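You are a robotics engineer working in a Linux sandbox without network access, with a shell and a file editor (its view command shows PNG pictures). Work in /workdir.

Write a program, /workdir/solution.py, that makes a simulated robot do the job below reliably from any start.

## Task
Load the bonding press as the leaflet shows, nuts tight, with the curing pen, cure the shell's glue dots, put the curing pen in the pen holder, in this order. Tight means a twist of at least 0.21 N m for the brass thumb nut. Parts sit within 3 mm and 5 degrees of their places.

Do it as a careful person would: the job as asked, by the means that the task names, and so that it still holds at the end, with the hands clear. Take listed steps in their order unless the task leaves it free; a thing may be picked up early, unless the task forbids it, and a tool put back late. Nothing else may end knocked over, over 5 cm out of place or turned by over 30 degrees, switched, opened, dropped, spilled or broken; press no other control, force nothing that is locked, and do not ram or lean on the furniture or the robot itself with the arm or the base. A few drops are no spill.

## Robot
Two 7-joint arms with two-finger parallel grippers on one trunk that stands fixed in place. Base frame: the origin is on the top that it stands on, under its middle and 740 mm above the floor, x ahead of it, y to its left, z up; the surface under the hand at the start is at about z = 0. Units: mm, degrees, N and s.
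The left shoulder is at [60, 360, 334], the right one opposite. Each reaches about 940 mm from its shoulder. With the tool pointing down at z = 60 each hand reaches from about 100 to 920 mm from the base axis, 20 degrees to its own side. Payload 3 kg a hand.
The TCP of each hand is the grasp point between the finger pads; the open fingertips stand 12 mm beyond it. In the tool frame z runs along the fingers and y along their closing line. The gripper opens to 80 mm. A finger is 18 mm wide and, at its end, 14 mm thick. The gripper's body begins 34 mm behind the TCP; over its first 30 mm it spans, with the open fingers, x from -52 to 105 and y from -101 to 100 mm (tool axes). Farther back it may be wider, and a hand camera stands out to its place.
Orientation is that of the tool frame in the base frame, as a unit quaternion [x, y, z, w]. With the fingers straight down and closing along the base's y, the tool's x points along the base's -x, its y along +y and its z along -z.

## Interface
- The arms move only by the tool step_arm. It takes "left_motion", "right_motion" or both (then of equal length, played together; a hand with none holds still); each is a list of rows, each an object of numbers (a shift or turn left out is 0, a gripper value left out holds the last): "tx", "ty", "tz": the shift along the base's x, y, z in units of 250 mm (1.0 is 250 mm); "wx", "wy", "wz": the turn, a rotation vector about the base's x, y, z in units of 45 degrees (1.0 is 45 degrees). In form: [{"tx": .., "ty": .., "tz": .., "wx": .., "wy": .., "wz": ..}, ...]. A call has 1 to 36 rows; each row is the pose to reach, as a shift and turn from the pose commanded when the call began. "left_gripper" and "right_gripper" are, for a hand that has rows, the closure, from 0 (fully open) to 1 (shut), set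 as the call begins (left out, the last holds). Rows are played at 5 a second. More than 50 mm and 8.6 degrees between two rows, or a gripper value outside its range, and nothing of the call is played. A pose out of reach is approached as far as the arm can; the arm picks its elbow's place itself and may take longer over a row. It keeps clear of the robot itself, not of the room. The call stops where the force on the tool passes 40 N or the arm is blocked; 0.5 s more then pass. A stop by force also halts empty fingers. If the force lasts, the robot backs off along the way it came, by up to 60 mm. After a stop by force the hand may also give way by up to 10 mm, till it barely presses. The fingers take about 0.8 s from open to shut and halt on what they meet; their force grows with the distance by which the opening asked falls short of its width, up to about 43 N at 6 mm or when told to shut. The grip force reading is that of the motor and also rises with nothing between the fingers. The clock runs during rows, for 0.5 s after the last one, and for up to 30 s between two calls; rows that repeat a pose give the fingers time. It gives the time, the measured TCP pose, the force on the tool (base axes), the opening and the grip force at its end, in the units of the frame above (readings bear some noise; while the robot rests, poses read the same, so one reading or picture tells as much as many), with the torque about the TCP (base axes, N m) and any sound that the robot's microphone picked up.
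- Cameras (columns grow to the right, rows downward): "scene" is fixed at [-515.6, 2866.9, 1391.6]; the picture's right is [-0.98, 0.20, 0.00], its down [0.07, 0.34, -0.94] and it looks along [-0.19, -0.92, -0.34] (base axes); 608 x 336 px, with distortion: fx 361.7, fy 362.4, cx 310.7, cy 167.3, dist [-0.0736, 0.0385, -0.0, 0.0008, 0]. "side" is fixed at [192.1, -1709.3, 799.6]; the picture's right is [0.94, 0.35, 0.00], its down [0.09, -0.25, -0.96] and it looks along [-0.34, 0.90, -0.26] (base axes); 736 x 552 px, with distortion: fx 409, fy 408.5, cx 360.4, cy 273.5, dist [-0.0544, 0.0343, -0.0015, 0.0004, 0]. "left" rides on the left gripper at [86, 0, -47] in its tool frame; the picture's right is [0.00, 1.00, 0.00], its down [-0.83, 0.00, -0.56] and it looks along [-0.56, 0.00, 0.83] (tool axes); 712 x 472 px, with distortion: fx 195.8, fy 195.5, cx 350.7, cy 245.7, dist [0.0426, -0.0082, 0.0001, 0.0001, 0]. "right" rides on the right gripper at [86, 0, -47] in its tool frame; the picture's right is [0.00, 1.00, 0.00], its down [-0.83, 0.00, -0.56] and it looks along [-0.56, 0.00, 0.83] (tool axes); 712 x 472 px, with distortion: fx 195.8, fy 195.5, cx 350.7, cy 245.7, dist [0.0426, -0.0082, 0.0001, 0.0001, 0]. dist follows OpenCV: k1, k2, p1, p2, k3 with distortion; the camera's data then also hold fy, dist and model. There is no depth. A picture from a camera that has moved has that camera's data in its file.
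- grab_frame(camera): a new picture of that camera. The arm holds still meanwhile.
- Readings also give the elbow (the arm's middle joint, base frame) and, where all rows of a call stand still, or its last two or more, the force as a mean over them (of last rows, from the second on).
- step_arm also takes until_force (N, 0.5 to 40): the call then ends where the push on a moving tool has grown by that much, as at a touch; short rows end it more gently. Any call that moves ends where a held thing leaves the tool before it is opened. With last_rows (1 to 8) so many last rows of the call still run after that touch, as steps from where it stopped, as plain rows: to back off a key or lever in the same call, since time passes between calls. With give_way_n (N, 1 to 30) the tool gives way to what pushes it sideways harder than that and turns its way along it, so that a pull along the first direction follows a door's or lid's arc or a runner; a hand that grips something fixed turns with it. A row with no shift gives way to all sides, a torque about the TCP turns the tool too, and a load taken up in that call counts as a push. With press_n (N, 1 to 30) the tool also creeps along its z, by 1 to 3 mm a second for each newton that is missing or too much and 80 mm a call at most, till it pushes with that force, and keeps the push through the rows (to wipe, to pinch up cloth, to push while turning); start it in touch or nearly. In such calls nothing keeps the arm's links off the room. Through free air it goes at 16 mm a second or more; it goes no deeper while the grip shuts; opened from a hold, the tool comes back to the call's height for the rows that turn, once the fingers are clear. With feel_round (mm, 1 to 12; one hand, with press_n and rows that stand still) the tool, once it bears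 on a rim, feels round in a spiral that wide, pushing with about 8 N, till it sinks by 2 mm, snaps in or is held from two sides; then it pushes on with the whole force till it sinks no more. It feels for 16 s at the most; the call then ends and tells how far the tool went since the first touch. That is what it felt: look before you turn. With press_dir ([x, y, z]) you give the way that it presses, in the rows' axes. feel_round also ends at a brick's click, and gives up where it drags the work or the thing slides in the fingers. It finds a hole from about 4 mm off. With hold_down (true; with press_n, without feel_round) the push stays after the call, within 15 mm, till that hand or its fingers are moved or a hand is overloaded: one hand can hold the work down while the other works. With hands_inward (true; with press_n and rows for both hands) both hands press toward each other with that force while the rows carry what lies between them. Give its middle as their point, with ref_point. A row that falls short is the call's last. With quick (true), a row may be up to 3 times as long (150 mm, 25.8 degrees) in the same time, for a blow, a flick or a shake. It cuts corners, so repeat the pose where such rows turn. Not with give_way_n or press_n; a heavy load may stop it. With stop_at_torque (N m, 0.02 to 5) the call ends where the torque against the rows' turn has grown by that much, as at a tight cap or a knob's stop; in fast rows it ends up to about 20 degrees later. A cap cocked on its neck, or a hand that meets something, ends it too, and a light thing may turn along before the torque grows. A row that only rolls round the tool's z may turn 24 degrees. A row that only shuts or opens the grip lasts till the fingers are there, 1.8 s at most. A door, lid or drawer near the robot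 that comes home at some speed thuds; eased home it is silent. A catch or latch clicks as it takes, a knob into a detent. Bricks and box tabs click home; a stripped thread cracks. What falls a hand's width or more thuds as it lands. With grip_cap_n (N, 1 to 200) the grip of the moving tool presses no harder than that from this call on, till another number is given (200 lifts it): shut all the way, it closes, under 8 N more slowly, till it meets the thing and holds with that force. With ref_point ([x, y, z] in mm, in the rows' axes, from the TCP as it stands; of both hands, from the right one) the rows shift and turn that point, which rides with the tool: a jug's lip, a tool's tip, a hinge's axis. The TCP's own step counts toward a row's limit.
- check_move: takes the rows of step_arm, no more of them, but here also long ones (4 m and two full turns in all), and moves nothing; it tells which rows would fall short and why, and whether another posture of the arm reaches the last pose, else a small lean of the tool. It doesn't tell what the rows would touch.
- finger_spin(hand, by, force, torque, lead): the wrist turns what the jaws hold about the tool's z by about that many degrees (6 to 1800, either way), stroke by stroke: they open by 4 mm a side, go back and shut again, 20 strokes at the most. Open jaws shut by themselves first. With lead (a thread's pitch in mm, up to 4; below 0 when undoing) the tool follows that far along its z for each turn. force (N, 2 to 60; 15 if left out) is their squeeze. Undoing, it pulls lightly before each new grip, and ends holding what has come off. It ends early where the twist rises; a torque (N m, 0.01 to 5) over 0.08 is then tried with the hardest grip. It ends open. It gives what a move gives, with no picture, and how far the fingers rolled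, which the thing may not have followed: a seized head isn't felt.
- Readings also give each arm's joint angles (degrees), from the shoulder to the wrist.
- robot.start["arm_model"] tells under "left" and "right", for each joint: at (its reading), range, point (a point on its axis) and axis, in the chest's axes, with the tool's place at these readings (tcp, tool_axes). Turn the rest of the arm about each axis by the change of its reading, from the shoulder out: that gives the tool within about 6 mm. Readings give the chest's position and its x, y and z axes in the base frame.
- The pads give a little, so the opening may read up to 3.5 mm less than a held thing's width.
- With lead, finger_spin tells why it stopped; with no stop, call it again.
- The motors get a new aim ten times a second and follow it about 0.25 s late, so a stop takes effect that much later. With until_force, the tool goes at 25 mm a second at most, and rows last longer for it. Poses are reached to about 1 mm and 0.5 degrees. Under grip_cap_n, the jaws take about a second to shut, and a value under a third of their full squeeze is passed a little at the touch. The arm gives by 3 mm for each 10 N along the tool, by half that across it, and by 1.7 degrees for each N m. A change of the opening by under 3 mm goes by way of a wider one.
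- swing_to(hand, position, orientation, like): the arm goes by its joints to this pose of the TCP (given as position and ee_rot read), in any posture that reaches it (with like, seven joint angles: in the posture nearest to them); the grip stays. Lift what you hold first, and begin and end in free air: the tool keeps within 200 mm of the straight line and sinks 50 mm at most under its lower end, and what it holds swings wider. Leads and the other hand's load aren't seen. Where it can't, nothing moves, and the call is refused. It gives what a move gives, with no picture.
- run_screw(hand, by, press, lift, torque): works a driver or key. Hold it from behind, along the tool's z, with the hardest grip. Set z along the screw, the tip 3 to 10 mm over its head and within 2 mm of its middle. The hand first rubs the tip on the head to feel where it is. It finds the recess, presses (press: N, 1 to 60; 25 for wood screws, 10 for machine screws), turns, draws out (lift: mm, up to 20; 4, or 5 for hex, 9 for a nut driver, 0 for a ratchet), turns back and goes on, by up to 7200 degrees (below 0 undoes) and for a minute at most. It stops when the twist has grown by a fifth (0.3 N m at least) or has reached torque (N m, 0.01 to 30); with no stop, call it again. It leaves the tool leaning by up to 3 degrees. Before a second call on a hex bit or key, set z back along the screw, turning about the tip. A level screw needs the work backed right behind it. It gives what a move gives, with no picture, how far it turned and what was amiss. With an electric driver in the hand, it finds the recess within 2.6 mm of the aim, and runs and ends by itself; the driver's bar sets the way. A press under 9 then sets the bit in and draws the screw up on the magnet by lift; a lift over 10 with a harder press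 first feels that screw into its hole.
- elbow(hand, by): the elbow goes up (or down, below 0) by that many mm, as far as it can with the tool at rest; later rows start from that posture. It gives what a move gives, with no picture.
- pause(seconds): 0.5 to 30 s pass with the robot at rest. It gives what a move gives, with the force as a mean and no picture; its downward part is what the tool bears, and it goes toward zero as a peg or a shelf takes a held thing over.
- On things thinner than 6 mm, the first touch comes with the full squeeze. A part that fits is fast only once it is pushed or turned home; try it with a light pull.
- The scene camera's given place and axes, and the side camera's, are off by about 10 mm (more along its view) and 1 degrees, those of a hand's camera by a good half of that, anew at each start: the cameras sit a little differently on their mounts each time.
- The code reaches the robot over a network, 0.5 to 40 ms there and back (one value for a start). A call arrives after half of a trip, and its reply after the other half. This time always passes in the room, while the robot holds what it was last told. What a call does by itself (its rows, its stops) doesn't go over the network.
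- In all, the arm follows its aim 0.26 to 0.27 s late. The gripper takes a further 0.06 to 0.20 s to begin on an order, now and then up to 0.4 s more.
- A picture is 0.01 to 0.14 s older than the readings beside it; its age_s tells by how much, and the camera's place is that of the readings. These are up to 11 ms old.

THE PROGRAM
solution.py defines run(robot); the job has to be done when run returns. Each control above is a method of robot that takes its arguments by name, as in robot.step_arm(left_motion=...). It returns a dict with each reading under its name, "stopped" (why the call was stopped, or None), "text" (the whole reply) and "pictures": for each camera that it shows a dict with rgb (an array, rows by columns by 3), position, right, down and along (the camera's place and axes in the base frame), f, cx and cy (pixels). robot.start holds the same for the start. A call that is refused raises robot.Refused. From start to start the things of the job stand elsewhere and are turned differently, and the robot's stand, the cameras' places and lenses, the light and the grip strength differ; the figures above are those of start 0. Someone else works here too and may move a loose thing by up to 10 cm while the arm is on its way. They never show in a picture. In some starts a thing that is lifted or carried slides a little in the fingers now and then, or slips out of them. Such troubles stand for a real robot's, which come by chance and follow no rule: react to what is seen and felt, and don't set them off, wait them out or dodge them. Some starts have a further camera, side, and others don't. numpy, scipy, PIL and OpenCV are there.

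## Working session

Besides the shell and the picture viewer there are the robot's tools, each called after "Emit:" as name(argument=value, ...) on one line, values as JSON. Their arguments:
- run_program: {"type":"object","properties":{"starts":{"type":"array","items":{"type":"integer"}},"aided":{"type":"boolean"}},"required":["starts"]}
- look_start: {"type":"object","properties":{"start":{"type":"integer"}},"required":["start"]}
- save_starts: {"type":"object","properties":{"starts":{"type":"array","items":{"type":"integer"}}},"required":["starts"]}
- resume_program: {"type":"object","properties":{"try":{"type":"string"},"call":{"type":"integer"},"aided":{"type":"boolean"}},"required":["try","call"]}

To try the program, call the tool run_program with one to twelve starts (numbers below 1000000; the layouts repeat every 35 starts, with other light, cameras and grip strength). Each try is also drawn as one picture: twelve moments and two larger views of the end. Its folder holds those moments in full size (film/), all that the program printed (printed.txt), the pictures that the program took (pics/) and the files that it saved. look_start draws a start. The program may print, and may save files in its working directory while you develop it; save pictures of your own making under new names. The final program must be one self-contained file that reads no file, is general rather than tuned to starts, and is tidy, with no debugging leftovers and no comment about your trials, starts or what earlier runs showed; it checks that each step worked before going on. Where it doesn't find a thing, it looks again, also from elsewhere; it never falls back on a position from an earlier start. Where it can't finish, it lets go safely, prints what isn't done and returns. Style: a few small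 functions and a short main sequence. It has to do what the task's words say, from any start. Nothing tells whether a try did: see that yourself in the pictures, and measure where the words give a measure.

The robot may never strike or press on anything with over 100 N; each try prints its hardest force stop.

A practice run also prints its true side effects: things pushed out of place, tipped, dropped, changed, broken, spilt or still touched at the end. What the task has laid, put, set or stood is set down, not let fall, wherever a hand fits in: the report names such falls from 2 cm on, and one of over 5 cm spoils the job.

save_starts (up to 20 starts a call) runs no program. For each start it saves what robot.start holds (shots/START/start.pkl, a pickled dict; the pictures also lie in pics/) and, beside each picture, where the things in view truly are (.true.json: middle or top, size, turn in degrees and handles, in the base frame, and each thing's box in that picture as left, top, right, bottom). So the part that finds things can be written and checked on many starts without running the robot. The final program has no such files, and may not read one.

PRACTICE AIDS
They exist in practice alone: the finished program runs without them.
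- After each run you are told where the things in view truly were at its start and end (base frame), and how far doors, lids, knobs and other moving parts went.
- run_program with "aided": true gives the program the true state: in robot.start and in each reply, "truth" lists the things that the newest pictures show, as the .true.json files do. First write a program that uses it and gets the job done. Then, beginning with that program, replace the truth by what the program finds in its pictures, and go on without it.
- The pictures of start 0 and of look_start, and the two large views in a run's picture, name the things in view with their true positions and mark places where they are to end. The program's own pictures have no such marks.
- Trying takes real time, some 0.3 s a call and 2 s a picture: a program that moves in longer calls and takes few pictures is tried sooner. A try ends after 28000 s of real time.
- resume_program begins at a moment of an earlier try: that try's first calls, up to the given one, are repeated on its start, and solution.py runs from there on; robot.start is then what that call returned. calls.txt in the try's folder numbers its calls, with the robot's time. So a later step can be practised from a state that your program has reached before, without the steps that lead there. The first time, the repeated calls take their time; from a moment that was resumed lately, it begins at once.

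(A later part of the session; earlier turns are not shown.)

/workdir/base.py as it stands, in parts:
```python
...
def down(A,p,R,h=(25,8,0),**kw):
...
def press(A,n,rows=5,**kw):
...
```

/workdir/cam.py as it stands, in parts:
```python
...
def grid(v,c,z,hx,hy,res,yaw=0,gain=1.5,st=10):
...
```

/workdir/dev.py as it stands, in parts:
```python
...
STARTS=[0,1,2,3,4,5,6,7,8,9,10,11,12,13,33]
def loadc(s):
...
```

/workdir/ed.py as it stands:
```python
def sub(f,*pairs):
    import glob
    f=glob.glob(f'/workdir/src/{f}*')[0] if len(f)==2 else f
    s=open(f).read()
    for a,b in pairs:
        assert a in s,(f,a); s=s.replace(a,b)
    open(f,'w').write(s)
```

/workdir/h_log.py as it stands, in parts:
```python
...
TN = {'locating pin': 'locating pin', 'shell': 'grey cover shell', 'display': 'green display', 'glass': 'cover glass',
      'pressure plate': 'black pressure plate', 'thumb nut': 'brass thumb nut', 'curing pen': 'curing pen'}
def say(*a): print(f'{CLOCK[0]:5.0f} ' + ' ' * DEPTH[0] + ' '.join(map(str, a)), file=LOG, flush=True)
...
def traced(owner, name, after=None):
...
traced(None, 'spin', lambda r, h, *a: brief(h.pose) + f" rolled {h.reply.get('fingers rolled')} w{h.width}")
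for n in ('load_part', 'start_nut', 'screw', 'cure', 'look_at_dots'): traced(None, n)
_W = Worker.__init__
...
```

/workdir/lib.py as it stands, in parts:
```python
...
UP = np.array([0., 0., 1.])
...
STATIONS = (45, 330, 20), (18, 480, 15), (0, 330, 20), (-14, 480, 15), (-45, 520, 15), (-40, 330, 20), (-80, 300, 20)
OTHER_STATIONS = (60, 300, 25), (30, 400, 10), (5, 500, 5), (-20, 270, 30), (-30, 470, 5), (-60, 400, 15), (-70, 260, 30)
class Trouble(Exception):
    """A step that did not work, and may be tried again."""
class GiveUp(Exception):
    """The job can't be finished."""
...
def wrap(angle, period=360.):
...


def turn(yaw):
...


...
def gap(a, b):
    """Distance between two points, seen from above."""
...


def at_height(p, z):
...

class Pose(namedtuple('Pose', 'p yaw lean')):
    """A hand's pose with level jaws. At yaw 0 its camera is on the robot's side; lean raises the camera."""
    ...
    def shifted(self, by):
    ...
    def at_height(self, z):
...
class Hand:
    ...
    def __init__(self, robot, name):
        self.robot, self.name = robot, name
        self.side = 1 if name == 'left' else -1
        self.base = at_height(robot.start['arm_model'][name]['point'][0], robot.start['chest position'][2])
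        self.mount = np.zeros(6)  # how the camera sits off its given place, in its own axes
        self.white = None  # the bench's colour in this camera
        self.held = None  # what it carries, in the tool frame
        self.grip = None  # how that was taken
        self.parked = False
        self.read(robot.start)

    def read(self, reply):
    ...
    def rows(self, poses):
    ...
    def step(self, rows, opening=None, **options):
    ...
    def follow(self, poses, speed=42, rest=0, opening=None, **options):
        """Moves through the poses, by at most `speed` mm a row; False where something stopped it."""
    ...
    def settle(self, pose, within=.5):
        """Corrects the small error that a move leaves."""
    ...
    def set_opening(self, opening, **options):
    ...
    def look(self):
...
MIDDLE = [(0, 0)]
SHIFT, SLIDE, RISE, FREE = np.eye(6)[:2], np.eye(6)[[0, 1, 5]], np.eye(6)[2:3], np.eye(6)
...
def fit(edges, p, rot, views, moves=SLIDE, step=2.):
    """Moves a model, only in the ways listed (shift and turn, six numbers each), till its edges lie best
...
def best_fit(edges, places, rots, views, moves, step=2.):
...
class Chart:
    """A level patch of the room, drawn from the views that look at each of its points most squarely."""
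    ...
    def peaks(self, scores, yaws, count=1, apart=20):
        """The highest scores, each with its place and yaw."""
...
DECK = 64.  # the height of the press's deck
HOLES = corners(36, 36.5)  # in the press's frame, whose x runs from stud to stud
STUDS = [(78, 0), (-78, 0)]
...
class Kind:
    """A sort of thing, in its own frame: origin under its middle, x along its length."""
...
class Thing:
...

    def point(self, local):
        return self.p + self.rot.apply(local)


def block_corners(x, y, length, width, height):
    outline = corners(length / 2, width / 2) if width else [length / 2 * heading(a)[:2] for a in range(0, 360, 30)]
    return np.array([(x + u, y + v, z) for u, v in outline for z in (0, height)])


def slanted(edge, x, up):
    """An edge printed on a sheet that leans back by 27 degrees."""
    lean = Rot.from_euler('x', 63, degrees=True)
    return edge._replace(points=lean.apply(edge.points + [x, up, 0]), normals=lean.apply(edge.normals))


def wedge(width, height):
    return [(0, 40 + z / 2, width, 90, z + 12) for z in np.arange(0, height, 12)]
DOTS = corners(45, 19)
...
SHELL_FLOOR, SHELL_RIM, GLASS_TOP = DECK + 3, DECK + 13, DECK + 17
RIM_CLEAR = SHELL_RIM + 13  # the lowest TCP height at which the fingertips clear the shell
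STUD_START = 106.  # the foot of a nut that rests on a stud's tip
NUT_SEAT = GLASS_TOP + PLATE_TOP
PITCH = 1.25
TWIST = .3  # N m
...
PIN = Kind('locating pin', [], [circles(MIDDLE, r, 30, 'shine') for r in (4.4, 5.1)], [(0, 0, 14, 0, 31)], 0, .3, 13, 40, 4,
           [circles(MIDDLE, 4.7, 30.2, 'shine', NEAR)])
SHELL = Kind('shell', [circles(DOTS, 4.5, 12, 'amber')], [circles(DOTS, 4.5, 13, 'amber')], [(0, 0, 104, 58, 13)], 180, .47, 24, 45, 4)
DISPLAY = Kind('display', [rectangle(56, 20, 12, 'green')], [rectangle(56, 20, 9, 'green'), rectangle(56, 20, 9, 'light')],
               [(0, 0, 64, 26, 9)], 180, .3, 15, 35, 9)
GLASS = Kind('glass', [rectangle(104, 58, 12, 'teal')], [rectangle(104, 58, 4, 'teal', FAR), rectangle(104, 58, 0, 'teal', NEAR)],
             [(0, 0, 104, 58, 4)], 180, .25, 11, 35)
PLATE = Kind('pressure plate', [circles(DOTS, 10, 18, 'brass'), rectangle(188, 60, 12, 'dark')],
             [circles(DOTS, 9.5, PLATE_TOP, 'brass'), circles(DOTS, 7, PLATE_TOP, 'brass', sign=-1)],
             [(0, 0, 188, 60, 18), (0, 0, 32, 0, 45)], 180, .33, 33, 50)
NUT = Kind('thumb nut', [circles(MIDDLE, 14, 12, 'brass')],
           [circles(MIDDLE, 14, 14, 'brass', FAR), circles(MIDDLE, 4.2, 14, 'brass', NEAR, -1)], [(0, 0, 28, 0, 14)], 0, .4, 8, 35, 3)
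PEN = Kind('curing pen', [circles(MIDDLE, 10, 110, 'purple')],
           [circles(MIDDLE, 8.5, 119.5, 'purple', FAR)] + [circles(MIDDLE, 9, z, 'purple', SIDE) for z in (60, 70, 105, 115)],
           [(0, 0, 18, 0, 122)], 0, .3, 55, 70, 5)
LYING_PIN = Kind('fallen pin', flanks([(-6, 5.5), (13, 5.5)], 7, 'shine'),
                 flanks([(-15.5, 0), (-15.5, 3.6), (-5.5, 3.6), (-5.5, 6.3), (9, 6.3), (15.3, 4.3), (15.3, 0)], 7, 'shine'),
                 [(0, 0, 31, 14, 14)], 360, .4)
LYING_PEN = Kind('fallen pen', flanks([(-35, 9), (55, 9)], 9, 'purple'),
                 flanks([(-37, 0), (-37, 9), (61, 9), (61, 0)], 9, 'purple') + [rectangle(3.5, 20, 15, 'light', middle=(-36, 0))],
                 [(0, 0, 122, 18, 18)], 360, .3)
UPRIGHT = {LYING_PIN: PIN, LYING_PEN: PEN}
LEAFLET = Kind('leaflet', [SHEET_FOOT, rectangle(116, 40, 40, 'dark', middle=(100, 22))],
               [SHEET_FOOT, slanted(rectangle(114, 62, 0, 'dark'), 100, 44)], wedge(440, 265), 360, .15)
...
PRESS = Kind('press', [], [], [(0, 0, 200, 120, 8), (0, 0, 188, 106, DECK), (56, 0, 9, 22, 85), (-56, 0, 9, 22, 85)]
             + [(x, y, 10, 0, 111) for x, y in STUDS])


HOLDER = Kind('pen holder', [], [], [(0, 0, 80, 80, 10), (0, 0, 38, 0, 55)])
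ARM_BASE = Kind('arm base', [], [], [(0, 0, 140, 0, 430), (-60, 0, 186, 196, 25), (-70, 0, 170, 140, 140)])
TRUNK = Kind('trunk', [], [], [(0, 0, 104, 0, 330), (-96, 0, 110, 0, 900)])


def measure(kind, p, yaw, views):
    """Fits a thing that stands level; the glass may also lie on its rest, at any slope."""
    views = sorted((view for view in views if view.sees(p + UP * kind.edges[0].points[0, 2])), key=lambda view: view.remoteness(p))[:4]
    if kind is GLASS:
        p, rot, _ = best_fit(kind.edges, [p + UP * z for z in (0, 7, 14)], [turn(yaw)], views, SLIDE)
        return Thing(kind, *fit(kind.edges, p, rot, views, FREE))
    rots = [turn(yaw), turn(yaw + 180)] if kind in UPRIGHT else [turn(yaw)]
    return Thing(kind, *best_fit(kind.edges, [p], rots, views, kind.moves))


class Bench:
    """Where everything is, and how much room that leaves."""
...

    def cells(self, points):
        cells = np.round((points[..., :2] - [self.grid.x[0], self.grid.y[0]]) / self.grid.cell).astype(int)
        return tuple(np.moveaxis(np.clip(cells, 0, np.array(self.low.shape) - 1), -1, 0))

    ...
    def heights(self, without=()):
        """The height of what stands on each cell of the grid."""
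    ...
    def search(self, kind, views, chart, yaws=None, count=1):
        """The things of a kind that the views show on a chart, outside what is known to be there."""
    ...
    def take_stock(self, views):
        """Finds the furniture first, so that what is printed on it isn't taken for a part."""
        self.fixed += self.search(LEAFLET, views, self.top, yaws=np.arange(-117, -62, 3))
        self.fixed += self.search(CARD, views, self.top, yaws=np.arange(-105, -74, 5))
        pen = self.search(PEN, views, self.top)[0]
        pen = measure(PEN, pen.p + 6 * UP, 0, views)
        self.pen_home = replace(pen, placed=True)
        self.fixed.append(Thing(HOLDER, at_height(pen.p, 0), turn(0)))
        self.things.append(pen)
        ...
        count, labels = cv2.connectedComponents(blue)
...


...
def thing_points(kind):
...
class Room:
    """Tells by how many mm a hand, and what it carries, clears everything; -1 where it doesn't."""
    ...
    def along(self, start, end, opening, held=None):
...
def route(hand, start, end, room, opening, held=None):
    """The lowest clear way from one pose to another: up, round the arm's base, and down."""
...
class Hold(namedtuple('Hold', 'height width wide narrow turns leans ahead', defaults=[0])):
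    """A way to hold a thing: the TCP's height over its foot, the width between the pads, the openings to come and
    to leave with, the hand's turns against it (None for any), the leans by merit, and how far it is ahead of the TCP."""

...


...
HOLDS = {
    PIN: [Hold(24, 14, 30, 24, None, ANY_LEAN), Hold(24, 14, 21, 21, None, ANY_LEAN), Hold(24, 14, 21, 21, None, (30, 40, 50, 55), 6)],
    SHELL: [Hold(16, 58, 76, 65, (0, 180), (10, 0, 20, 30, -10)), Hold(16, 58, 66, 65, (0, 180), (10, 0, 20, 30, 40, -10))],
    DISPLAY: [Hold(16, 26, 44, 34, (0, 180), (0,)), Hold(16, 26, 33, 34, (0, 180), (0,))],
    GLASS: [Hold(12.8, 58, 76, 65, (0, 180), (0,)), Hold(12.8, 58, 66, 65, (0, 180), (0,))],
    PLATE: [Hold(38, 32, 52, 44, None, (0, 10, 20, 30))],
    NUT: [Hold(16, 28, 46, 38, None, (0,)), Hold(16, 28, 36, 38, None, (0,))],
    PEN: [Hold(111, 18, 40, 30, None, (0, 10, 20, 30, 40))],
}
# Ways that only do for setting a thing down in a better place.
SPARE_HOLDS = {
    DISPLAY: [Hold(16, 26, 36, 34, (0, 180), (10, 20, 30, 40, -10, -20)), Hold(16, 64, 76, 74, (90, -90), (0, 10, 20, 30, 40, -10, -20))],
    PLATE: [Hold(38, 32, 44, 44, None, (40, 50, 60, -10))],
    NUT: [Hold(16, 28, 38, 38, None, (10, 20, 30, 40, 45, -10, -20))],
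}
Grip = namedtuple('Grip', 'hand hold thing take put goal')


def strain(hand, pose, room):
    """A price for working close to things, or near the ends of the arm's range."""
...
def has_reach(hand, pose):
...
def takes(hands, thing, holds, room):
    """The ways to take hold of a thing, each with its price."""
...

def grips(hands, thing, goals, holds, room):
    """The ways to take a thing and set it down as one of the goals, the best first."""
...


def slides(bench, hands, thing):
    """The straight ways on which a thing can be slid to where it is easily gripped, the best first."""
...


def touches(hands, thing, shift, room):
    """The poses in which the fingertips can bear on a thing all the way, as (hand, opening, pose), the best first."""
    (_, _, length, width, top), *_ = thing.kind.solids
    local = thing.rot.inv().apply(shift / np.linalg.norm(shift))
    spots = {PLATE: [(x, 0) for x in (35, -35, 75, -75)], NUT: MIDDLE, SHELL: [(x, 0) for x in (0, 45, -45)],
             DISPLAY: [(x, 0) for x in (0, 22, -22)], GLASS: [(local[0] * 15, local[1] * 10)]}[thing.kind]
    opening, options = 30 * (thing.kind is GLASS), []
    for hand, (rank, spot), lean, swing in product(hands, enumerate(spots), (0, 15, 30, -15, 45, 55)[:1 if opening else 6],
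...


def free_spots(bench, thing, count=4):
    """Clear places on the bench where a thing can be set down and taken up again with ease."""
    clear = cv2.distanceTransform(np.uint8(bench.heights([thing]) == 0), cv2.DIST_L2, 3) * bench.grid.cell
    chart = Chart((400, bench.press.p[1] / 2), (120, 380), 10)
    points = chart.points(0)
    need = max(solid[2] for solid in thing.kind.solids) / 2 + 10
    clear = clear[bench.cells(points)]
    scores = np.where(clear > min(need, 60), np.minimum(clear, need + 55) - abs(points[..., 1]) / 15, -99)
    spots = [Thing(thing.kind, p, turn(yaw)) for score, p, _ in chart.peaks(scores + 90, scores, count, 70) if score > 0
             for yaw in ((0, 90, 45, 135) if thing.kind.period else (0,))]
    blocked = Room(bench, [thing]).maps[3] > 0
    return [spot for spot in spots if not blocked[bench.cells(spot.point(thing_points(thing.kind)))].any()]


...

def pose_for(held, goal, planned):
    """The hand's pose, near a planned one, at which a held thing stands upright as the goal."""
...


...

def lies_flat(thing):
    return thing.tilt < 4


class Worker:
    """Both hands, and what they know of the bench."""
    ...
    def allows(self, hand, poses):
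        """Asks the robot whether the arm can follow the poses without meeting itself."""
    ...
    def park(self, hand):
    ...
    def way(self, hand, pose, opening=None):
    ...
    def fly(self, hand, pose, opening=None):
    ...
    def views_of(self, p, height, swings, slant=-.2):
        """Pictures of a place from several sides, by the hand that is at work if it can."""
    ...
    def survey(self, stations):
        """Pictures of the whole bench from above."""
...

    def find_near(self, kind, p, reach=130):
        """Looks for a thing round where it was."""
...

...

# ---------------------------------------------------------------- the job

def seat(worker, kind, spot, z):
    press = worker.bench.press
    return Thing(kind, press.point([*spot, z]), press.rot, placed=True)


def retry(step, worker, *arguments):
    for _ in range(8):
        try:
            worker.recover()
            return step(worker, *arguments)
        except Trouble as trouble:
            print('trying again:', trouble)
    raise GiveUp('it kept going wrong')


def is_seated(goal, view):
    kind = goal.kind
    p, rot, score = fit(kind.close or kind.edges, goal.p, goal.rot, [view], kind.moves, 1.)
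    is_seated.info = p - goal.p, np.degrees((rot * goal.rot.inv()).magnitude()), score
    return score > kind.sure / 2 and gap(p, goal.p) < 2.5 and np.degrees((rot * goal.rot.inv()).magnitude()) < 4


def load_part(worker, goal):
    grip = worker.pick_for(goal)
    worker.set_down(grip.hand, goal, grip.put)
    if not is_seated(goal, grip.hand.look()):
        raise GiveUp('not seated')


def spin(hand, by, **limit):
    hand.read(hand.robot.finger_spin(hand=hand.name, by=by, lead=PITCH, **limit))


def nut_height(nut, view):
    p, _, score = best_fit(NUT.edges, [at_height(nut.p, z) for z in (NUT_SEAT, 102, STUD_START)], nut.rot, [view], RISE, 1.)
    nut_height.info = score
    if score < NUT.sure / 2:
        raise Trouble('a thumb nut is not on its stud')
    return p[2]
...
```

View /workdir/start0/pics/000_right.png

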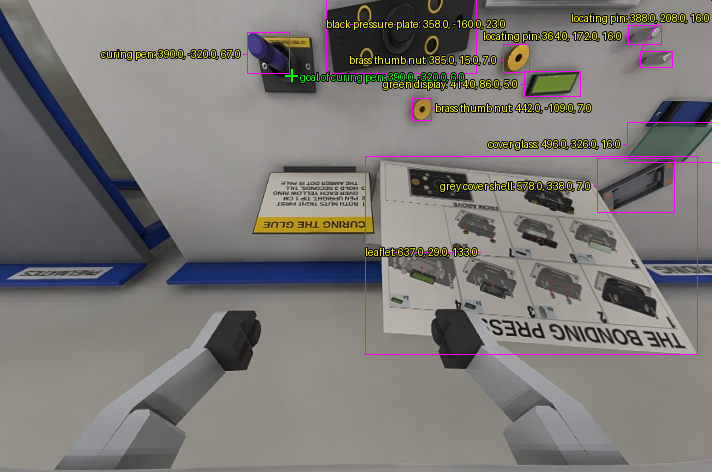

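```bash
cd /workdir && cp -r src src_bak1 && python - <<'E'
from ed import sub
sub('p1',("""        self.held = None  # what it carries, in the tool frame
        self.grip = None  # how that was taken
""","""        self.held = None  # what it carries, in the tool frame
        self.grip = None  # how that was taken, and what for
"""))
sub('p3',("""    def point(self, local):
        return self.p + self.rot.apply(local)
""","""    def point(self, local):
        return self.p + self.rot.apply(local)

    def within(self, frame):
        return Thing(self.kind, frame.rot.inv().apply(self.p - frame.p), frame.rot.inv() * self.rot)

    def out_of(self, frame):
        return Thing(self.kind, frame.p + frame.rot.apply(self.p), frame.rot * self.rot)

    def taken_as(self, kind):
        \"\"\"A fallen thing described from its foot, where it is to be stood up as another kind.\"\"\"
        if kind is self.kind:
            return self
        _, _, length, width, _ = self.kind.solids[0]
        return Thing(kind, self.point([-length / 2, 0, width / 2]), self.rot * Rot.from_euler('y', 90, degrees=True))
"""),
("""UPRIGHT = {LYING_PIN: PIN, LYING_PEN: PEN}
""","""FALLEN = {PIN: LYING_PIN, PEN: LYING_PEN}
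"""),
("if kind in UPRIGHT else","if kind in FALLEN.values() else"),
("""             + [(x, y, 10, 0, 111) for x, y in STUDS])


""","""             + [(x, y, 10, 0, 111) for x, y in STUDS])
"""),
("""TRUNK = Kind('trunk', [], [], [(0, 0, 104, 0, 330), (-96, 0, 110, 0, 900)])
""","""TRUNK = Kind('trunk', [], [], [(0, 0, 104, 0, 330), (-96, 0, 110, 0, 900)])
SEATS = {PIN: [(*hole, DECK - 10) for hole in HOLES], SHELL: [(0, 0, DECK)], DISPLAY: [(0, 0, SHELL_FLOOR)],
         GLASS: [(0, 0, SHELL_RIM)], PLATE: [(0, 0, GLASS_TOP)], NUT: [(*stud, STUD_START) for stud in STUDS]}
"""),
("""    def cells(self, points):
""","""    def placed(self, kind):
        return [thing for thing in self.things if thing.kind is kind and thing.placed]

    def loose(self, kind):
        return [thing for thing in self.things if thing.kind in (kind, FALLEN.get(kind)) and not thing.placed]

    def seats(self, kind):
        \"\"\"The empty places that are meant for a kind.\"\"\"
        seats = [self.pen_home] if kind is PEN else [Thing(kind, self.press.point(p), self.press.rot) for p in SEATS[kind]]
        return [replace(seat, placed=True) for seat in seats if all(gap(seat.p, thing.p) > 10 for thing in self.placed(kind))]

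    def cells(self, points):
"""),
("self.pen_home = replace(pen, placed=True)","self.pen_home = replace(pen)"),
)
s=open('src/p4_plan.py').read()
a=s.index("def grips(hands"); b=s.index("def slides(")
s=s[:a]+'''def pose_for(held, goal, yaw):
    """The hand's pose, at about that yaw, in which a held thing stands as the goal."""
    held = held.taken_as(goal.kind)
    up = held.rot.apply(UP)
    pose = Pose(goal.p, yaw, np.degrees(np.arctan2(up[0], -up[2])))
    if goal.kind.period:
        pose = pose._replace(yaw=yaw + wrap(goal.yaw - held.out_of(pose).yaw, goal.kind.period))
    return pose.shifted(-pose.rot.apply(held.p))


def puts(hand, held, goal, opening, room):
    """The ways to set a held thing down as the goal, each with its price."""
    for yaw in np.arange(0, 360, goal.kind.period or 30):
        pose = pose_for(held, goal, yaw)
        if has_reach(hand, pose) and (margin := room(pose, opening)) >= 0:
            yield strain(hand, pose, margin), pose


def grips(hands, thing, goals, holds, room):
    """The ways to take a thing and set it down as one of the goals, each with its price, the best first."""
    known, options = {}, []
    for (price, hand, hold, take), (number, goal) in product(takes(hands, thing, holds, room), enumerate(goals)):
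        key = hand, hold, goal, take.lean, hold.turns and round(take.yaw)
        if key not in known:
            known[key] = list(puts(hand, thing.within(take), goal, hold.narrow, room))
        options += [(price + more + number, Grip(hand, hold, thing, take, put, goal)) for more, put in known[key]]
    return sorted(options, key=lambda option: option[0])


'''+s[b:]
a=s.index("def free_spots(")
s=s[:a]+'''def free_spots(bench, thing, count=4):
    """Clear places on the bench where a thing can be set down."""
    clear = cv2.distanceTransform(np.uint8(bench.heights([thing]) == 0), cv2.DIST_L2, 3) * bench.grid.cell
    chart = Chart((400, bench.press.p[1] / 2, 0), (120, 380), 10)
    points = chart.points(0)
    need = max(solid[2] for solid in thing.kind.solids) / 2 + 10
    clear = clear[bench.cells(points)]
    scores = np.where(clear > min(need, 60), np.minimum(clear, need + 55) - abs(points[..., 1]) / 15, -99)
    spots = [Thing(thing.kind, p, turn(yaw)) for score, p, _ in chart.peaks(scores + 90, scores, count, 70) if score > 0
             for yaw in np.arange(0, thing.kind.period or 1, 45)]
    blocked = Room(bench, [thing]).maps[3] > 0
    return [spot for spot in spots if not blocked[bench.cells(spot.point(thing_points(thing.kind)))].any()]
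'''
open('src/p4_plan.py','w').write(s)
sub('p4',("the leans by merit, and how far it is ahead of the TCP.","the leans by merit, and how far ahead the TCP is."),
("""    PEN: [Hold(111, 18, 40, 30, None, (0, 10, 20, 30, 40))],
""","""    PEN: [Hold(111, 18, 40, 30, None, (0, 10, 20, 30, 40))],
    LYING_PIN: [Hold(16.2, 14, 30, 24, (0,), (45, 40, 50, 35), 10), Hold(15.5, 14, 30, 24, (180,), (-20, -15, -10), -10)],
    LYING_PEN: [Hold(16.5, 18, 36, 30, (0,), (45, 40, 35, 30), 45), Hold(15.5, 18, 36, 30, (180,), (-20, -15, -10), -45)],
"""),
("""    NUT: [Hold(16, 28, 38, 38, None, (10, 20, 30, 40, 45, -10, -20))],
""","""    NUT: [Hold(16, 28, 38, 38, None, (10, 20, 30, 40, 45, -10, -20))],
    LYING_PIN: [Hold(13.5, 14, 24, 22, (0, 180), (0,)), Hold(16.2, 14, 22, 22, (0, 180), (10, 20, 30, 40, 50, -10, -20)),
                Hold(13.5, 31, 42, 40, (90, -90), (0,)), Hold(16.2, 31, 42, 40, (90, -90), (15, 30, 45, -15))],
    LYING_PEN: [Hold(16.2, 18, 30, 28, (0, 180), (0, 10, 20, 30, 40, -10, -20), ahead) for ahead in (0, 35, -35)],
"""),
("""             DISPLAY: [(x, 0) for x in (0, 22, -22)], GLASS: [(local[0] * 15, local[1] * 10)]}[thing.kind]
""","""             DISPLAY: [(x, 0) for x in (0, 22, -22)], GLASS: [(local[0] * 15, local[1] * 10)]}.get(thing.kind, MIDDLE)
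"""),
("""    spots = {PLATE: [(x, 0) for x in (35, -35, 75, -75)], NUT: MIDDLE, SHELL""","""    spots = {PLATE: [(x, 0) for x in (35, -35, 75, -75)], SHELL"""),
("    (_, _, length, width, top), *_ = thing.kind.solids\n","    top = thing.kind.solids[0][4]\n"),
)
s=open('src/p5_work.py').read()
a=s.index("def pose_for("); b=s.index("def lies_flat")
s=s[:a]+s[b:]
a=s.index("    def find_near(")
s=s[:a]+'''    def find(self, kind, views, charts):
        """Adds to what is known the thing of a kind, fallen or upright, that the views show best."""
        for chart, shape in product(charts, filter(None, (FALLEN.get(kind), kind))):
            for thing in self.bench.search(shape, views, chart):
                if shape is GLASS or shape is not kind:
                    thing = measure(shape, thing.p, thing.yaw, self.views_of(thing.p, 150, (40, -40)) + views)
                self.bench.things.append(replace(thing, checked=True))
                return

    def find_near(self, kind, p, reach=170):
        """Looks for a thing round where it was, on the bench and on the press."""
        views = self.views_of(at_height(p, 0), 270, (0, 60, -60))
        upright = {shape: standing for standing, shape in FALLEN.items()}.get(kind, kind)
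        self.find(upright, views, [Chart(at_height(p, 0), (reach, reach), 2)] + self.bench.levels())

    def loose(self, kind):
        """The things of a kind that lie about; looks over the whole bench again if none is known."""
        for stations in OTHER_STATIONS, STATIONS:
            if not self.bench.loose(kind):
                self.find(kind, self.survey(stations), [self.bench.top] + self.bench.levels())
        if not self.bench.loose(kind):
            raise GiveUp(f'no {kind.name} is to be found')
        return self.bench.loose(kind)

    def recheck(self, thing, view):
        """Measures a thing afresh. If it is gone from its place, looks for it and reports the trouble."""
        kind = thing.kind
        p, rot, score = fit(kind.edges, thing.p, thing.rot, [view], kind.moves)
        if score > kind.sure and gap(p, thing.p) < 3.5:
            thing.p, thing.rot = p, rot
        elif not (thing.checked and score > kind.sure / 3):
            self.bench.things.remove(thing)
            self.find_near(kind, thing.p)
            raise Trouble(f'the {kind.name} is not where it was')
        thing.checked = False

    # Taking and setting down

    def hover(self, room, pose, opening):
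        """A pose short of a grip, from which the camera sees the thing."""
        near = pose.shifted(30 * UP)
        back = near.shifted(-70 * pose.rot.apply(UP))
        return back if room.along(back, near, opening) >= min(4, room(pose, opening)) else near.shifted(70 * UP)

    def choose(self, thing, goals, holds):
        """The best grip that the robot says it can make, or None."""
        room, refusals = Room(self.bench, [thing]), Counter()
        for _, grip in grips(self.hands, thing, goals, holds, room):
            hand, hold, _, take, put, goal = grip
            taking, putting = (hand, round(take.yaw), take.lean), (hand, round(put.yaw), round(put.lean), goal)
            if refusals[taking] or refusals[putting] > 1 or refusals[hand] > 60:
                continue
            near, lifted, over = take.shifted(30 * UP), take.shifted(thing.kind.drop * UP), put.shifted(goal.kind.drop * UP)
            there = route(hand, hand.pose, self.hover(room, take, hold.wide), room, hold.wide)
            onward = route(hand, lifted, over, room, hold.width, thing.within(take))
            if not there or not self.allows(hand, there + [near, take]):
                refusals.update([taking, hand])
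            elif not onward or not self.allows(hand, there + [near, take, lifted] + onward + [put]):
                refusals.update([putting, hand])
            else:
                return grip
        return None

    def aim(self, hand, goal):
        """The best yaw at which the hand can bring what it holds to the goal."""
        if goal is hand.grip.goal:
            return hand.grip.put.yaw
        options = puts(hand, hand.held, goal, hand.grip.hold.narrow, Room(self.bench))
        for _, pose in sorted(options, key=lambda option: option[0] + abs(wrap(option[1].yaw - hand.pose.yaw)) / 10):
            path = self.way(hand, pose.shifted(goal.kind.drop * UP))
            if path and self.allows(hand, path + [pose]):
                return pose.yaw
        raise Trouble(f'the {hand.name} hand cannot bring the {goal.kind.name} there')

    def close_in(self, hand, pose, opening, name):
        """Lowers the open fingers round a thing."""
        hand.follow([pose.shifted(30 * UP), pose.shifted(22 * UP)], speed=25)
        hand.settle(pose.shifted(22 * UP))
        if not hand.follow([pose.shifted(1.5 * UP)], speed=5, until_force=6) or not hand.settle(pose):
            self.let_go(hand, opening)
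            raise Trouble(f'the fingers met something at the {name}')

    def take(self, grip):
        """Looks once more, grips the thing and lifts it."""
        hand, hold, thing, planned = grip[:4]
        self.fly(hand, self.hover(Room(self.bench, [thing]), planned, hold.wide), hold.wide)
        yaw = thing.yaw
        self.recheck(thing, hand.look())
        pose = hold.pose(thing, planned.yaw + wrap(thing.yaw - yaw, 180) * bool(hold.turns), planned.lean)
        self.close_in(hand, pose, hold.wide, thing.kind.name)
        hand.set_opening(0)
        if not -3.5 < hand.width - hold.width < 1.5:
            self.let_go(hand, hold.wide)
            raise Trouble(f'the fingers did not close on the {thing.kind.name}')
        if hold.turns:  # the jaws have turned it into line with them
            thing.rot = turn(thing.yaw - wrap(thing.yaw - hand.pose.yaw, 90))
        hand.held, hand.grip = thing.within(hand), grip
        hand.held.p[1] = 0
        self.bench.things.remove(thing)
        hand.follow([pose.shifted(thing.kind.drop * UP)], speed=8)
        self.check_width(hand)

    def let_go(self, hand, opening):
        hand.set_opening(opening)
        hand.held = None
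        hand.follow([hand.pose.shifted(12 * UP)], speed=6)
        hand.follow([hand.pose.shifted(45 * UP)], speed=25)

    def has_lost(self, hand):
        return hand.width < hand.grip.hold.width - 4.5 or 'left the' in (hand.stopped or '')

    def check_width(self, hand):
        if self.has_lost(hand):
            raise Trouble(f'the {hand.held.kind.name} slipped out of the fingers')

    def check_hold(self, hand):
        """Measures how far a held thing has slid down in the fingers."""
        self.check_width(hand)
        load, kind = hand.held.out_of(hand), hand.held.kind
        if kind not in FALLEN.values():
            places = [load.p - slip * UP for slip in (0, 4, 8)]
            p, _, score = best_fit(kind.close or kind.edges, places, [load.rot], [hand.look()], RISE, 1.)
            if score > kind.sure / 2 and abs(p[2] - load.p[2]) > 1.3:
                hand.held = replace(load, p=p).within(hand)

    def is_down(self, hand, goal):
        def low_enough():
            return hand.held.out_of(hand).taken_as(goal.kind).p[2] < goal.p[2] + goal.kind.play

        self.check_width(hand)
        if not low_enough():
            self.check_hold(hand)
        return low_enough()

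    def lower(self, hand, goal):
        """Lowers a held thing till it bears; where it lands on a rim, feels for the way in."""
        self.check_hold(hand)
        pose = pose_for(hand.held, goal, hand.pose.yaw)
        start = pose.shifted((goal.kind.entry if goal.placed else 8) * UP)
        hand.follow([start], speed=12)
        hand.settle(start, .35)
        end = pose.at_height(max(pose.p[2] - 6, RIM_CLEAR if goal.kind is DISPLAY and goal.placed else 0))
        hand.follow([end], speed=2.5, until_force=4)
        if self.is_down(hand, goal):
            return True
        if goal.placed:
            hand.step([{}] * 5, press_n=10, feel_round=4, press_dir=[0, 0, -1])
        return self.is_down(hand, goal)

    def carry(self, hand, goal):
        """Takes a held thing to its goal and lowers it there."""
        over = pose_for(hand.held, goal, self.aim(hand, goal)).shifted(goal.kind.drop * UP)
        self.fly(hand, over)
        for _ in range(3):
            if self.lower(hand, goal):
                return
            hand.follow([hand.pose.at_height(over.p[2])], speed=10)
        raise Trouble(f'the {goal.kind.name} would not go into its place')

    def set_down(self, hand, goal):
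        self.carry(hand, goal)
        self.let_go(hand, hand.grip.hold.narrow)
        self.bench.things.append(goal)

    def put_back(self, hand):
        """Sets a held thing down where it came from; the pen goes into its holder."""
        goal = self.bench.seats(PEN)[0] if hand.held.kind is PEN else replace(hand.grip.thing)
        self.set_down(hand, goal)
        goal.placed = False

    def slide(self, thing, shift):
        """Bears on a thing with the fingertips and slides it; False where no hand can."""
        room = Room(self.bench, [thing])
        for hand, opening, pose in touches(self.hands, thing, shift, room)[:40]:
            near, hover = pose.shifted(25 * UP), self.hover(room, pose, opening)
            there = route(hand, hand.pose, hover, room, opening)
            if there and self.allows(hand, there + [near, pose, pose.shifted(shift / 2), pose.shifted(shift)]):
                self.fly(hand, hover, opening)
                self.recheck(thing, hand.look())
                hand.follow([near], speed=25)
                hand.settle(near, 1.)
                hand.follow([pose.shifted(-12 * UP)], speed=3, until_force=2)
                steps = int(np.linalg.norm(shift) / 4) + 1
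                for count in np.diff([*range(0, steps, 33), steps]):
                    path = [hand.pose.shifted(shift * max(k, 0) / steps) for k in range(-2, count + 1)]
                    hand.step(hand.rows(path), press_n=11, press_dir=[0, 0, -1])
                hand.follow([hand.pose.shifted(40 * UP)], speed=12)
                self.bench.things.remove(thing)
                self.find_near(thing.kind, thing.p + shift * .7)
                return True
        return False

    def stopovers(self, thing, goals):
        """Places from which a thing is easily taken on to one of the goals, the best first."""
        room, spots = Room(self.bench, [thing]), free_spots(self.bench, thing)
        prices = {spot: price for spot in spots for price, _ in grips(self.hands, spot, goals, HOLDS[spot.kind][:1], room)[:1]}
        return sorted(prices, key=prices.get)[:8]

    def bring_out(self, thing, goals):
        """Moves a thing that can't be taken straight to its place to where it can."""
        holds = HOLDS[thing.kind] + SPARE_HOLDS.get(thing.kind, [])
        if grip := lies_flat(thing) and self.choose(thing, self.stopovers(thing, goals), holds):
            self.take(grip)
            self.set_down(grip.hand, grip.goal)
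        elif thing.kind in FALLEN or not any(self.slide(thing, shift) for shift in slides(self.bench, self.hands, thing)[:6]):
            raise GiveUp(f'no hand can get at the {thing.kind.name}')

    def pick_for(self, goals):
        """Takes up a thing of the goals' kind, in a grip that will do for one of them."""
        kind = goals[0].kind
        for _ in range(6):
            thing = min(self.loose(kind), key=lambda thing: (thing.kind is kind, gap(thing.p, self.bench.press.p)))
            if grip := lies_flat(thing) and self.choose(thing, goals, HOLDS[thing.kind]):
                self.take(grip)
                return grip
            self.bring_out(thing, goals)
        raise GiveUp(f'the {kind.name} stays out of reach')

    def recover(self):
        """Puts back what a hand still holds, or looks for what it has lost."""
        for hand in self.hands:
            if hand.held and self.has_lost(hand):
                kind, p, hand.held = hand.held.kind, hand.p, None
                hand.follow([hand.pose.shifted(40 * UP)], speed=15)
                self.find_near(kind, p)
            elif hand.held:
                self.put_back(hand)
'''
open('src/p5_work.py','w').write(s)
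sub('p3',("""    def cells(self, points):
""","""    def levels(self):
        \"\"\"Charts of the surfaces on the press that something may have fallen on.\"\"\"
        return [Chart(at_height(self.press.p, z), (110, 110), 2) for z in (DECK, SHELL_RIM, GLASS_TOP, NUT_SEAT)]

    def cells(self, points):
"""))
open('src/p6_job.py','w').write('''# ---------------------------------------------------------------- the job

def is_seated(goal, view):
    kind = goal.kind
    p, rot, score = fit(kind.close or kind.edges, goal.p, goal.rot, [view], kind.moves, 1.)
    is_seated.info = p - goal.p, np.degrees((rot * goal.rot.inv()).magnitude()), score
    return score > kind.sure / 2 and gap(p, goal.p) < 2.5 and np.degrees((rot * goal.rot.inv()).magnitude()) < 4


def load_part(worker, kind):
    """Sets a part into its place, and looks whether it sits there."""
    grip = worker.pick_for(worker.bench.seats(kind))
    worker.set_down(grip.hand, grip.goal)
    if not is_seated(grip.goal, grip.hand.look()):
        raise GiveUp('not seated')


def spin(hand, by, **limit):
    hand.read(hand.robot.finger_spin(hand=hand.name, by=by, lead=PITCH, **limit))


def nut_height(nut, view):
    p, _, score = best_fit(NUT.edges, [at_height(nut.p, z) for z in (NUT_SEAT, 102, STUD_START)], [nut.rot], [view], RISE, 1.)
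    nut_height.info = score
    if score < NUT.sure / 2:
        raise Trouble('a thumb nut is not on its stud')
    return p[2]


def start_nut(worker):
    """Sets a nut on a stud and turns it till the thread has it."""
    grip = worker.pick_for(worker.bench.seats(NUT))
    hand, nut = grip.hand, grip.goal
    worker.carry(hand, nut)
    spin(hand, 720)
    worker.let_go(hand, grip.hold.narrow)
    nut.p[2] = nut_height(nut, hand.look())
    worker.bench.things.append(nut)


def turn_nut(worker, number, torque=None):
    """Tightens a nut; without a torque, only runs it down to just above the plate."""
    nut = worker.bench.placed(NUT)[number]
    grip = worker.choose(nut, [nut], HOLDS[NUT])
    if not grip:
        raise GiveUp('no hand can get at a thumb nut')
    hand = grip.hand
    worker.fly(hand, grip.take.shifted(40 * UP), grip.hold.narrow)
    worker.close_in(hand, grip.take, grip.hold.narrow, NUT.name)
    if torque:
        for _ in range(3):
            spin(hand, 1080, torque=torque)
            if hand.stopped:
                break
    else:
        spin(hand, max(6, (nut.p[2] - NUT_SEAT - 1) / PITCH * 360))
    worker.let_go(hand, grip.hold.narrow)
    nut.p[2] = nut_height(nut, hand.look())


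def look_at_dots(worker):
    return [view for x in (45, -45) for view in worker.views_of(worker.bench.press.point([x, 0, SHELL_RIM]), 160, (0,), 0)]


def cure(worker):
    look_at_dots(worker)
    spots = [Thing(PEN, worker.bench.press.point([*dot, NUT_SEAT + 10]), turn(0)) for dot in DOTS]
    hand = worker.pick_for(spots[:1]).hand
    for spot in spots:
        yaw = worker.aim(hand, spot)
        worker.fly(hand, pose_for(hand.held, spot, yaw).shifted(35 * UP))
        worker.check_hold(hand)
        pose = pose_for(hand.held, spot, yaw)
        hand.follow([pose], speed=5, until_force=4)
        hand.settle(pose)
        hand.read(worker.robot.pause(seconds=4.5))
        hand.look()
        hand.follow([pose.shifted(35 * UP)], speed=15)
    worker.put_back(hand)
    hand.look()
    look_at_dots(worker)


STEPS = [('finding the press and the parts', Worker.get_bearings),
         *((f'loading a {kind.name}', load_part, kind) for kind in (PIN, PIN, PIN, PIN, SHELL, DISPLAY, GLASS, PLATE)),
         ('starting the first nut', start_nut),
         ('running it down', turn_nut, 0),
         ('starting the second nut', start_nut),
         *(('tightening a nut', turn_nut, number, TWIST) for number in (1, 0, 1)),
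         ('curing the glue dots', cure)]


def retry(worker, step, *arguments):
    for _ in range(8):
        try:
            worker.recover()
            return step(worker, *arguments)
        except Trouble as trouble:
            print('Trying again:', trouble)
    raise GiveUp('it kept going wrong')


def run(robot):
    worker = Worker(robot)
    for number, (_, *step) in enumerate(STEPS):
        try:
            retry(worker, *step)
        except GiveUp as reason:
            print(f'Stopped, since {reason}. Not done:', ', '.join(name for name, *_ in STEPS[number:]))
            break
    for hand in worker.hands:
        if not hand.parked:
            worker.park(hand)
''')
sub('h_log.py',("'curing pen': 'curing pen'}","'curing pen': 'curing pen', 'fallen pin': 'locating pin', 'fallen pen': 'curing pen'}"),
("for n in ('load_part', 'start_nut', 'screw', 'cure', 'look_at_dots'): traced(None, n)",
"""for n in ('load_part', 'start_nut', 'turn_nut', 'cure', 'look_at_dots'): traced(None, n)
traced(Worker, 'aim')
STEPS = [(n, globals().get(f.__name__) or getattr(Worker, f.__name__), *a) for n, f, *a in STEPS]"""))
E
python mk.py h_log.py && python -c "import lib" && python -m pyflakes lib.py 2>&1 | head; timeout 550 python t_sv.py
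```

```text
python3.13: No module named pyflakes
```

```bash
cd /workdir && timeout 200 python -u - <<'E'
from dev import *
import cProfile,pstats
t=time.time()
H,V,T,(q,y)=loadc(0); print(len(V),[v.tag for v in V], time.time()-t)
V=[v for v in V if v.tag in ('survey',) or v.tag.startswith('s') and v.tag!='shell' and 'shell' not in v.tag]
b=Bench(Thing(PRESS,q,turn(y)),list(H.values()))
pr=cProfile.Profile(); pr.runcall(b.take_stock,V); pstats.Stats(pr).sort_stats('tottime').print_stats(8)
for t in b.things: print(t.kind.name,t.p,t.score,t.mark)
E
```

```text
34 ['survey', 'survey', 'survey', 'survey', 'survey', 'survey', 'survey', 'survey', 'survey', 'survey', 'survey', 'survey', 'survey', 'survey', 'cal', 'cal', 'cal', 'cal', 'locating pin', 'locating pin', 'locating pin', 'locating pin', 'grey cover shell', 'green display', 'cover glass', 'cover glass', 'cal', 'cal', 'cal', 'cal', 'black pressure plate', 'brass thumb nut', 'brass thumb nut', 'curing pen'] 0.644568681716919
         331988 function calls (330340 primitive calls) in 17.725 seconds

   Ordered by: internal time
   List reduced from 213 to 8 due to restriction <8>

   ncalls  tottime  percall  cumtime  percall filename:lineno(function)
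      197    4.224    0.021    4.224    0.021 {filter2D}
     2969    1.841    0.001    1.846    0.001 /workdir/lib.py:208(distort)
     2857    1.741    0.001    4.640    0.002 /workdir/lib.py:214(pixels)
     1118    1.010    0.001    3.675    0.003 /workdir/lib.py:331(contrast)
     2267    0.765    0.000    0.765    0.000 {remap}
     2267    0.762    0.000    1.590    0.001 /workdir/lib.py:258(channel)
      354    0.651    0.002    0.656    0.002 /workdir/lib.py:240(remoteness)


curing pen [ 389.67 -320.03    6.  ] 0.77055204 0.0
pressure plate [ 357.17 -160.16    0.  ] 0.4514343 0.5956820249557495
shell [577.29 338.22   0.  ] 0.64960843 0.5645619034767151
display [413.42  85.59   0.  ] 0.40728354 0.7310053706169128
thumb nut [ 441.17 -109.03    0.  ] 0.7654048 0.7138438820838928
thumb nut [384.17  14.84   0.  ] 0.6930285 0.7768866419792175
glass [495.54 326.09  13.  ] 0.47548047 0.6244245171546936
locating pin [387.67 207.84   0.  ] 0.95550066 0.6928203105926514
locating pin [363.67 171.84   0.  ] 0.94225144 0.6928203105926514
locating pin [315.92 431.22   0.  ] 0.84476554 0.6928203105926514
locating pin [720.92 248.97   0.  ] 0.90010077 0.23123997449874878
```

```bash
cd /workdir && cat > t_sv.py <<'E'
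from dev import *
import lib
def one(s):
    H,V,T,(q,y)=loadc(s); V=[v for v in V if v.tag=='survey']
    b=Bench(Thing(PRESS,q,turn(y)),list(H.values())); b.take_stock(V)
    tp=[t['centre'] for t in T if t['name']=='locating pin']
    print(s,' '.join(f"{t.kind.name[-4:]}{t.mark:.2f}/{t.score:.2f}" for t in b.things if t.kind is not PIN))
    print('   ',' '.join(f"T{t.mark:.2f}/{t.score:.2f}" if min(gap(t.p,c) for c in tp)<4 else f"f{t.mark:.2f}/{t.score:.2f}@{t.p[:2].round()}" for t in b.log),
      'MISSED',[c for c in tp if min(gap(t.p,c) for t in b.log)>4],flush=True)
    b.things=[t for t in b.things if t.kind is not PIN]
    pickle.dump(([(t.kind.name,t.p,t.rot.as_quat()) for t in b.fixed],[(t.kind.name,t.p,t.rot.as_quat()) for t in b.things],b.low),open(f'cache/bench{s}.pkl','wb'))
for s in STARTS: one(s)
E
mkdir -p cache; (OMP_NUM_THREADS=1 nohup python -u t_sv.py > t_sv.out 2>&1 &)
```

```text
(no output)
```

Emit:
run_program(starts=[2], aided=true)

```text
start 2: the program ran to its end; ended at 119 s after 60 calls; force stops 0; side effects: none; picture: runs/024_start2/film.png
truly, at the start (base frame, mm): locating pin middle [346.0, 423.0, 16.0], turned -41.0 degrees; locating pin middle [458.0, -27.0, 16.0], turned -25.0 degrees; locating pin middle [448.0, -94.0, 16.0], turned 165.0 degrees; grey cover shell middle [419.0, 109.0, 7.0], turned -164.0 degrees; green display middle [372.0, 306.0, 5.0], turned 90.0 degrees; cover glass middle [443.0, 226.0, 16.0], turned -94.0 degrees; black pressure plate middle [458.0, -380.0, 23.0], turned -86.0 degrees; brass thumb nut middle [475.0, -183.0, 7.0], turned -135.0 degrees; brass thumb nut middle [334.0, -330.0, 7.0], turned -105.0 degrees; curing pen middle [390.0, -420.0, 67.0], turned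 -90.0 degrees; pen holder top [390.0, -420.0, 6.0], turned -90.0 degrees; leaflet middle [619.0, -6.0, 133.0], turned -87.0 degrees
truly, at the end (base frame, mm): locating pin middle [346.0, 423.0, 16.0], turned -41.0 degrees; locating pin middle [458.0, -27.0, 16.0], turned -25.0 degrees; locating pin middle [448.0, -94.0, 16.0], turned 165.0 degrees; locating pin middle [130.0, 212.0, 16.0], turned -15.0 degrees; grey cover shell middle [419.0, 109.0, 7.0], turned -164.0 degrees; green display middle [372.0, 306.0, 5.0], turned 90.0 degrees; cover glass middle [443.0, 226.0, 16.0], turned -94.0 degrees; black pressure plate middle [458.0, -380.0, 23.0], turned -86.0 degrees; brass thumb nut middle [475.0, -183.0, 7.0], turned -135.0 degrees; brass thumb nut middle [334.0, -330.0, 7.0], turned -105.0 degrees; curing pen middle [390.0, -420.0, 67.0], turned -90.0 degrees; pen holder top [390.0, -420.0, 6.0], turned -90.0 degrees
Stopped, since no hand can get at the locating pin. Not done: loading a locating pin, loading a locating pin, loading a locating pin, loading a locating pin, loading a shell, loading a display, loading a glass, loading a pressure plate, starting the first nut, running it down, starting the second nut, tightening a nut, tightening a nut, tightening a nut, curing the glue dots
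```

```bash
cd /workdir; cat t_sv.out; ./lg 024
```

```text
0  pen0.00/0.77 late0.60/0.45 hell0.56/0.65 play0.73/0.41  nut0.71/0.77  nut0.78/0.69 lass0.62/0.48
    T0.69/0.96 T0.69/0.94 T0.69/0.84 f0.23/0.90@[721. 249.] T0.42/0.42 MISSED []
1  pen0.00/0.77 late0.56/0.43 hell0.83/0.86 play0.70/0.53  nut0.80/0.82  nut0.66/0.81 lass0.56/0.47
    T0.69/0.98 T0.69/0.92 T0.59/0.88 T0.67/0.76 f0.26/0.98@[704. 290.] MISSED []
2  pen0.00/0.78 late0.59/0.41 hell0.65/0.60 play0.69/0.49  nut0.82/0.85  nut0.76/0.78 lass0.54/0.45
    T0.69/0.96 T0.69/0.91 T0.69/0.87 f0.31/0.87@[52. 17.] f0.29/0.85@[ 631. -235.] f0.27/0.80@[ 687. -232.] MISSED [[130.0, 212.0, 16.0]]
3  pen0.00/0.75 late0.69/0.46 hell0.75/0.82 play0.71/0.56  nut0.75/0.71  nut0.68/0.71 lass0.51/0.39
    T0.69/0.96 T0.69/0.86 T0.69/0.85 f0.38/0.42@[704.  12.] T0.26/0.44 f0.26/0.29@[742. 100.] MISSED []
4  pen0.00/0.80 late0.47/0.49 hell0.77/0.80 play0.78/0.69  nut0.77/0.82  nut0.79/0.73 lass0.59/0.57
    T0.69/0.98 T0.69/0.98 T0.69/0.94 T0.69/0.91 f0.32/0.81@[187. -51.] f0.30/0.86@[53. 23.] MISSED []
5  pen0.00/0.73 late0.66/0.39 hell0.77/0.79 play0.68/0.61  nut0.80/0.78  nut0.72/0.68 lass0.66/0.57
    T0.69/0.98 T0.69/0.97 T0.69/0.93 T0.69/0.89 f0.25/0.88@[250. -52.] f0.23/0.65@[-25. -46.] MISSED []
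6  pen0.00/0.76 late0.58/0.47 hell0.80/0.74 play0.73/0.55  nut0.80/0.76  nut0.76/0.67 lass0.51/0.47
    T0.69/0.97 T0.69/0.92 T0.69/0.88 T0.51/0.73 f0.22/0.68@[215.  22.] f0.26/0.00@[339.  88.] MISSED []
    0 get_bearings
    2  survey [[45 330 20] [18 480 15] [0 330 20] [-14 480 15] [-45 520 15] [-40 330 20]]
   44   -> [#0 #1 #2 #3 #4 #5] 
   85   -> [<leaflet [524.4 -12.4   0. ] y-86.8 s0.48 m0.38>] 
   85   -> [<card [ 535.3 -384.7    0. ] y-90.0 s0.77 m1.12>] 
   85   -> [<pen [ 389.8 -419.9    0. ] s0.70 m0.61>] 
   85   -> [<plate [ 457.4 -379.6    0. ] y94.5 s0.40 m0.59>] 
   85   -> [<shell [419.2 109.6   0. ] y16.1 s0.59 m0.63>] 
   85   -> [<display [371.7 306.6   0. ] y90.2 s0.49 m0.69>] 
   85   -> [<nut [ 333.3 -330.2    0. ] s0.88 m0.81> <nut [ 474.1 -183.4    0. ] s0.78 m0.76>] 
   85   -> [<glass [443.3 226.3  13.4] y86.1 t1.7 s0.44 m0.54>] 
   85   -> [<pin [446.7 -94.6   0. ] s0.94 m0.69> <pin [456.2 -27.9   0. ] s0.91 m0.69> <pin [346.4 422.8   0. ] s0.86 m0.69> <pin [214.7 -27.3   0. ] s0.74 m0.29>] 
   85  ->  <press [274.9 -49.8   0. ] y90.1>
<leaflet [524.4 -12.4   0. ] y-86.8 s0.48 m0.38>
<card [ 535.3 -384.7    0. ] y-90.0 s0.77 m1.12>
<holder [ 389.8 -419.9    0. ] y0.0>
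<pen [ 389.8 -419.9    6. ] s0.78 m0.00>
<plate [ 457.4 -379.6    0. ] y94.5 s0.40 m0.59>
<shell [419.2 109.6   0. ] y16.1 s0.59 m0.63>
<display [371.7 306.6   0. ] y90.2 s0.49 m0.69>
<nut [ 333.3 -330.2    0. ] s0.88 m0.81>
<nut [ 474.1 -183.4    0. ] s0.78 m0.76>
<glass [443.3 226.3  13.4] y86.1 t1.7 s0.44 m0.54>
<pin [446.7 -94.6   0. ] s0.94 m0.69>
<pin [456.2 -27.9   0. ] s0.91 m0.69>
<pin [346.4 422.8   0. ] s0.86 m0.69>
<pin [214.7 -27.3   0. ] s0.74 m0.29>[array([ 2.9, -0.8,  3.1, -0.2,  0.2,  0.1]), array([ 3. , -2.8,  2.4, -0.3, -0.2,  0.5])](np.float64(0.07693862987019884), np.float64(0.0), 14, 14)
   85 load_part locating pin
   85  choose <pin [214.7 -27.3   0. ] s0.74 m0.29> [<pin [238.4 -13.8  54. ]> <pin [311.4 -13.8  54. ]> <pin [311.5 -85.8  54. ]> <pin [238.5 -85.8  54. ]>] [  ]
   85  choose <pin [214.7 -27.3   0. ] s0.74 m0.29> [<pin [ 380.  -204.9    0. ]> <pin [ 280.  -224.9    0. ]> <pin [400.    5.1   0. ]> <pin [390.  -64.9   0. ]>] [  ]
   85  !! load_part no hand can get at the locating pin
  119 END 105
```

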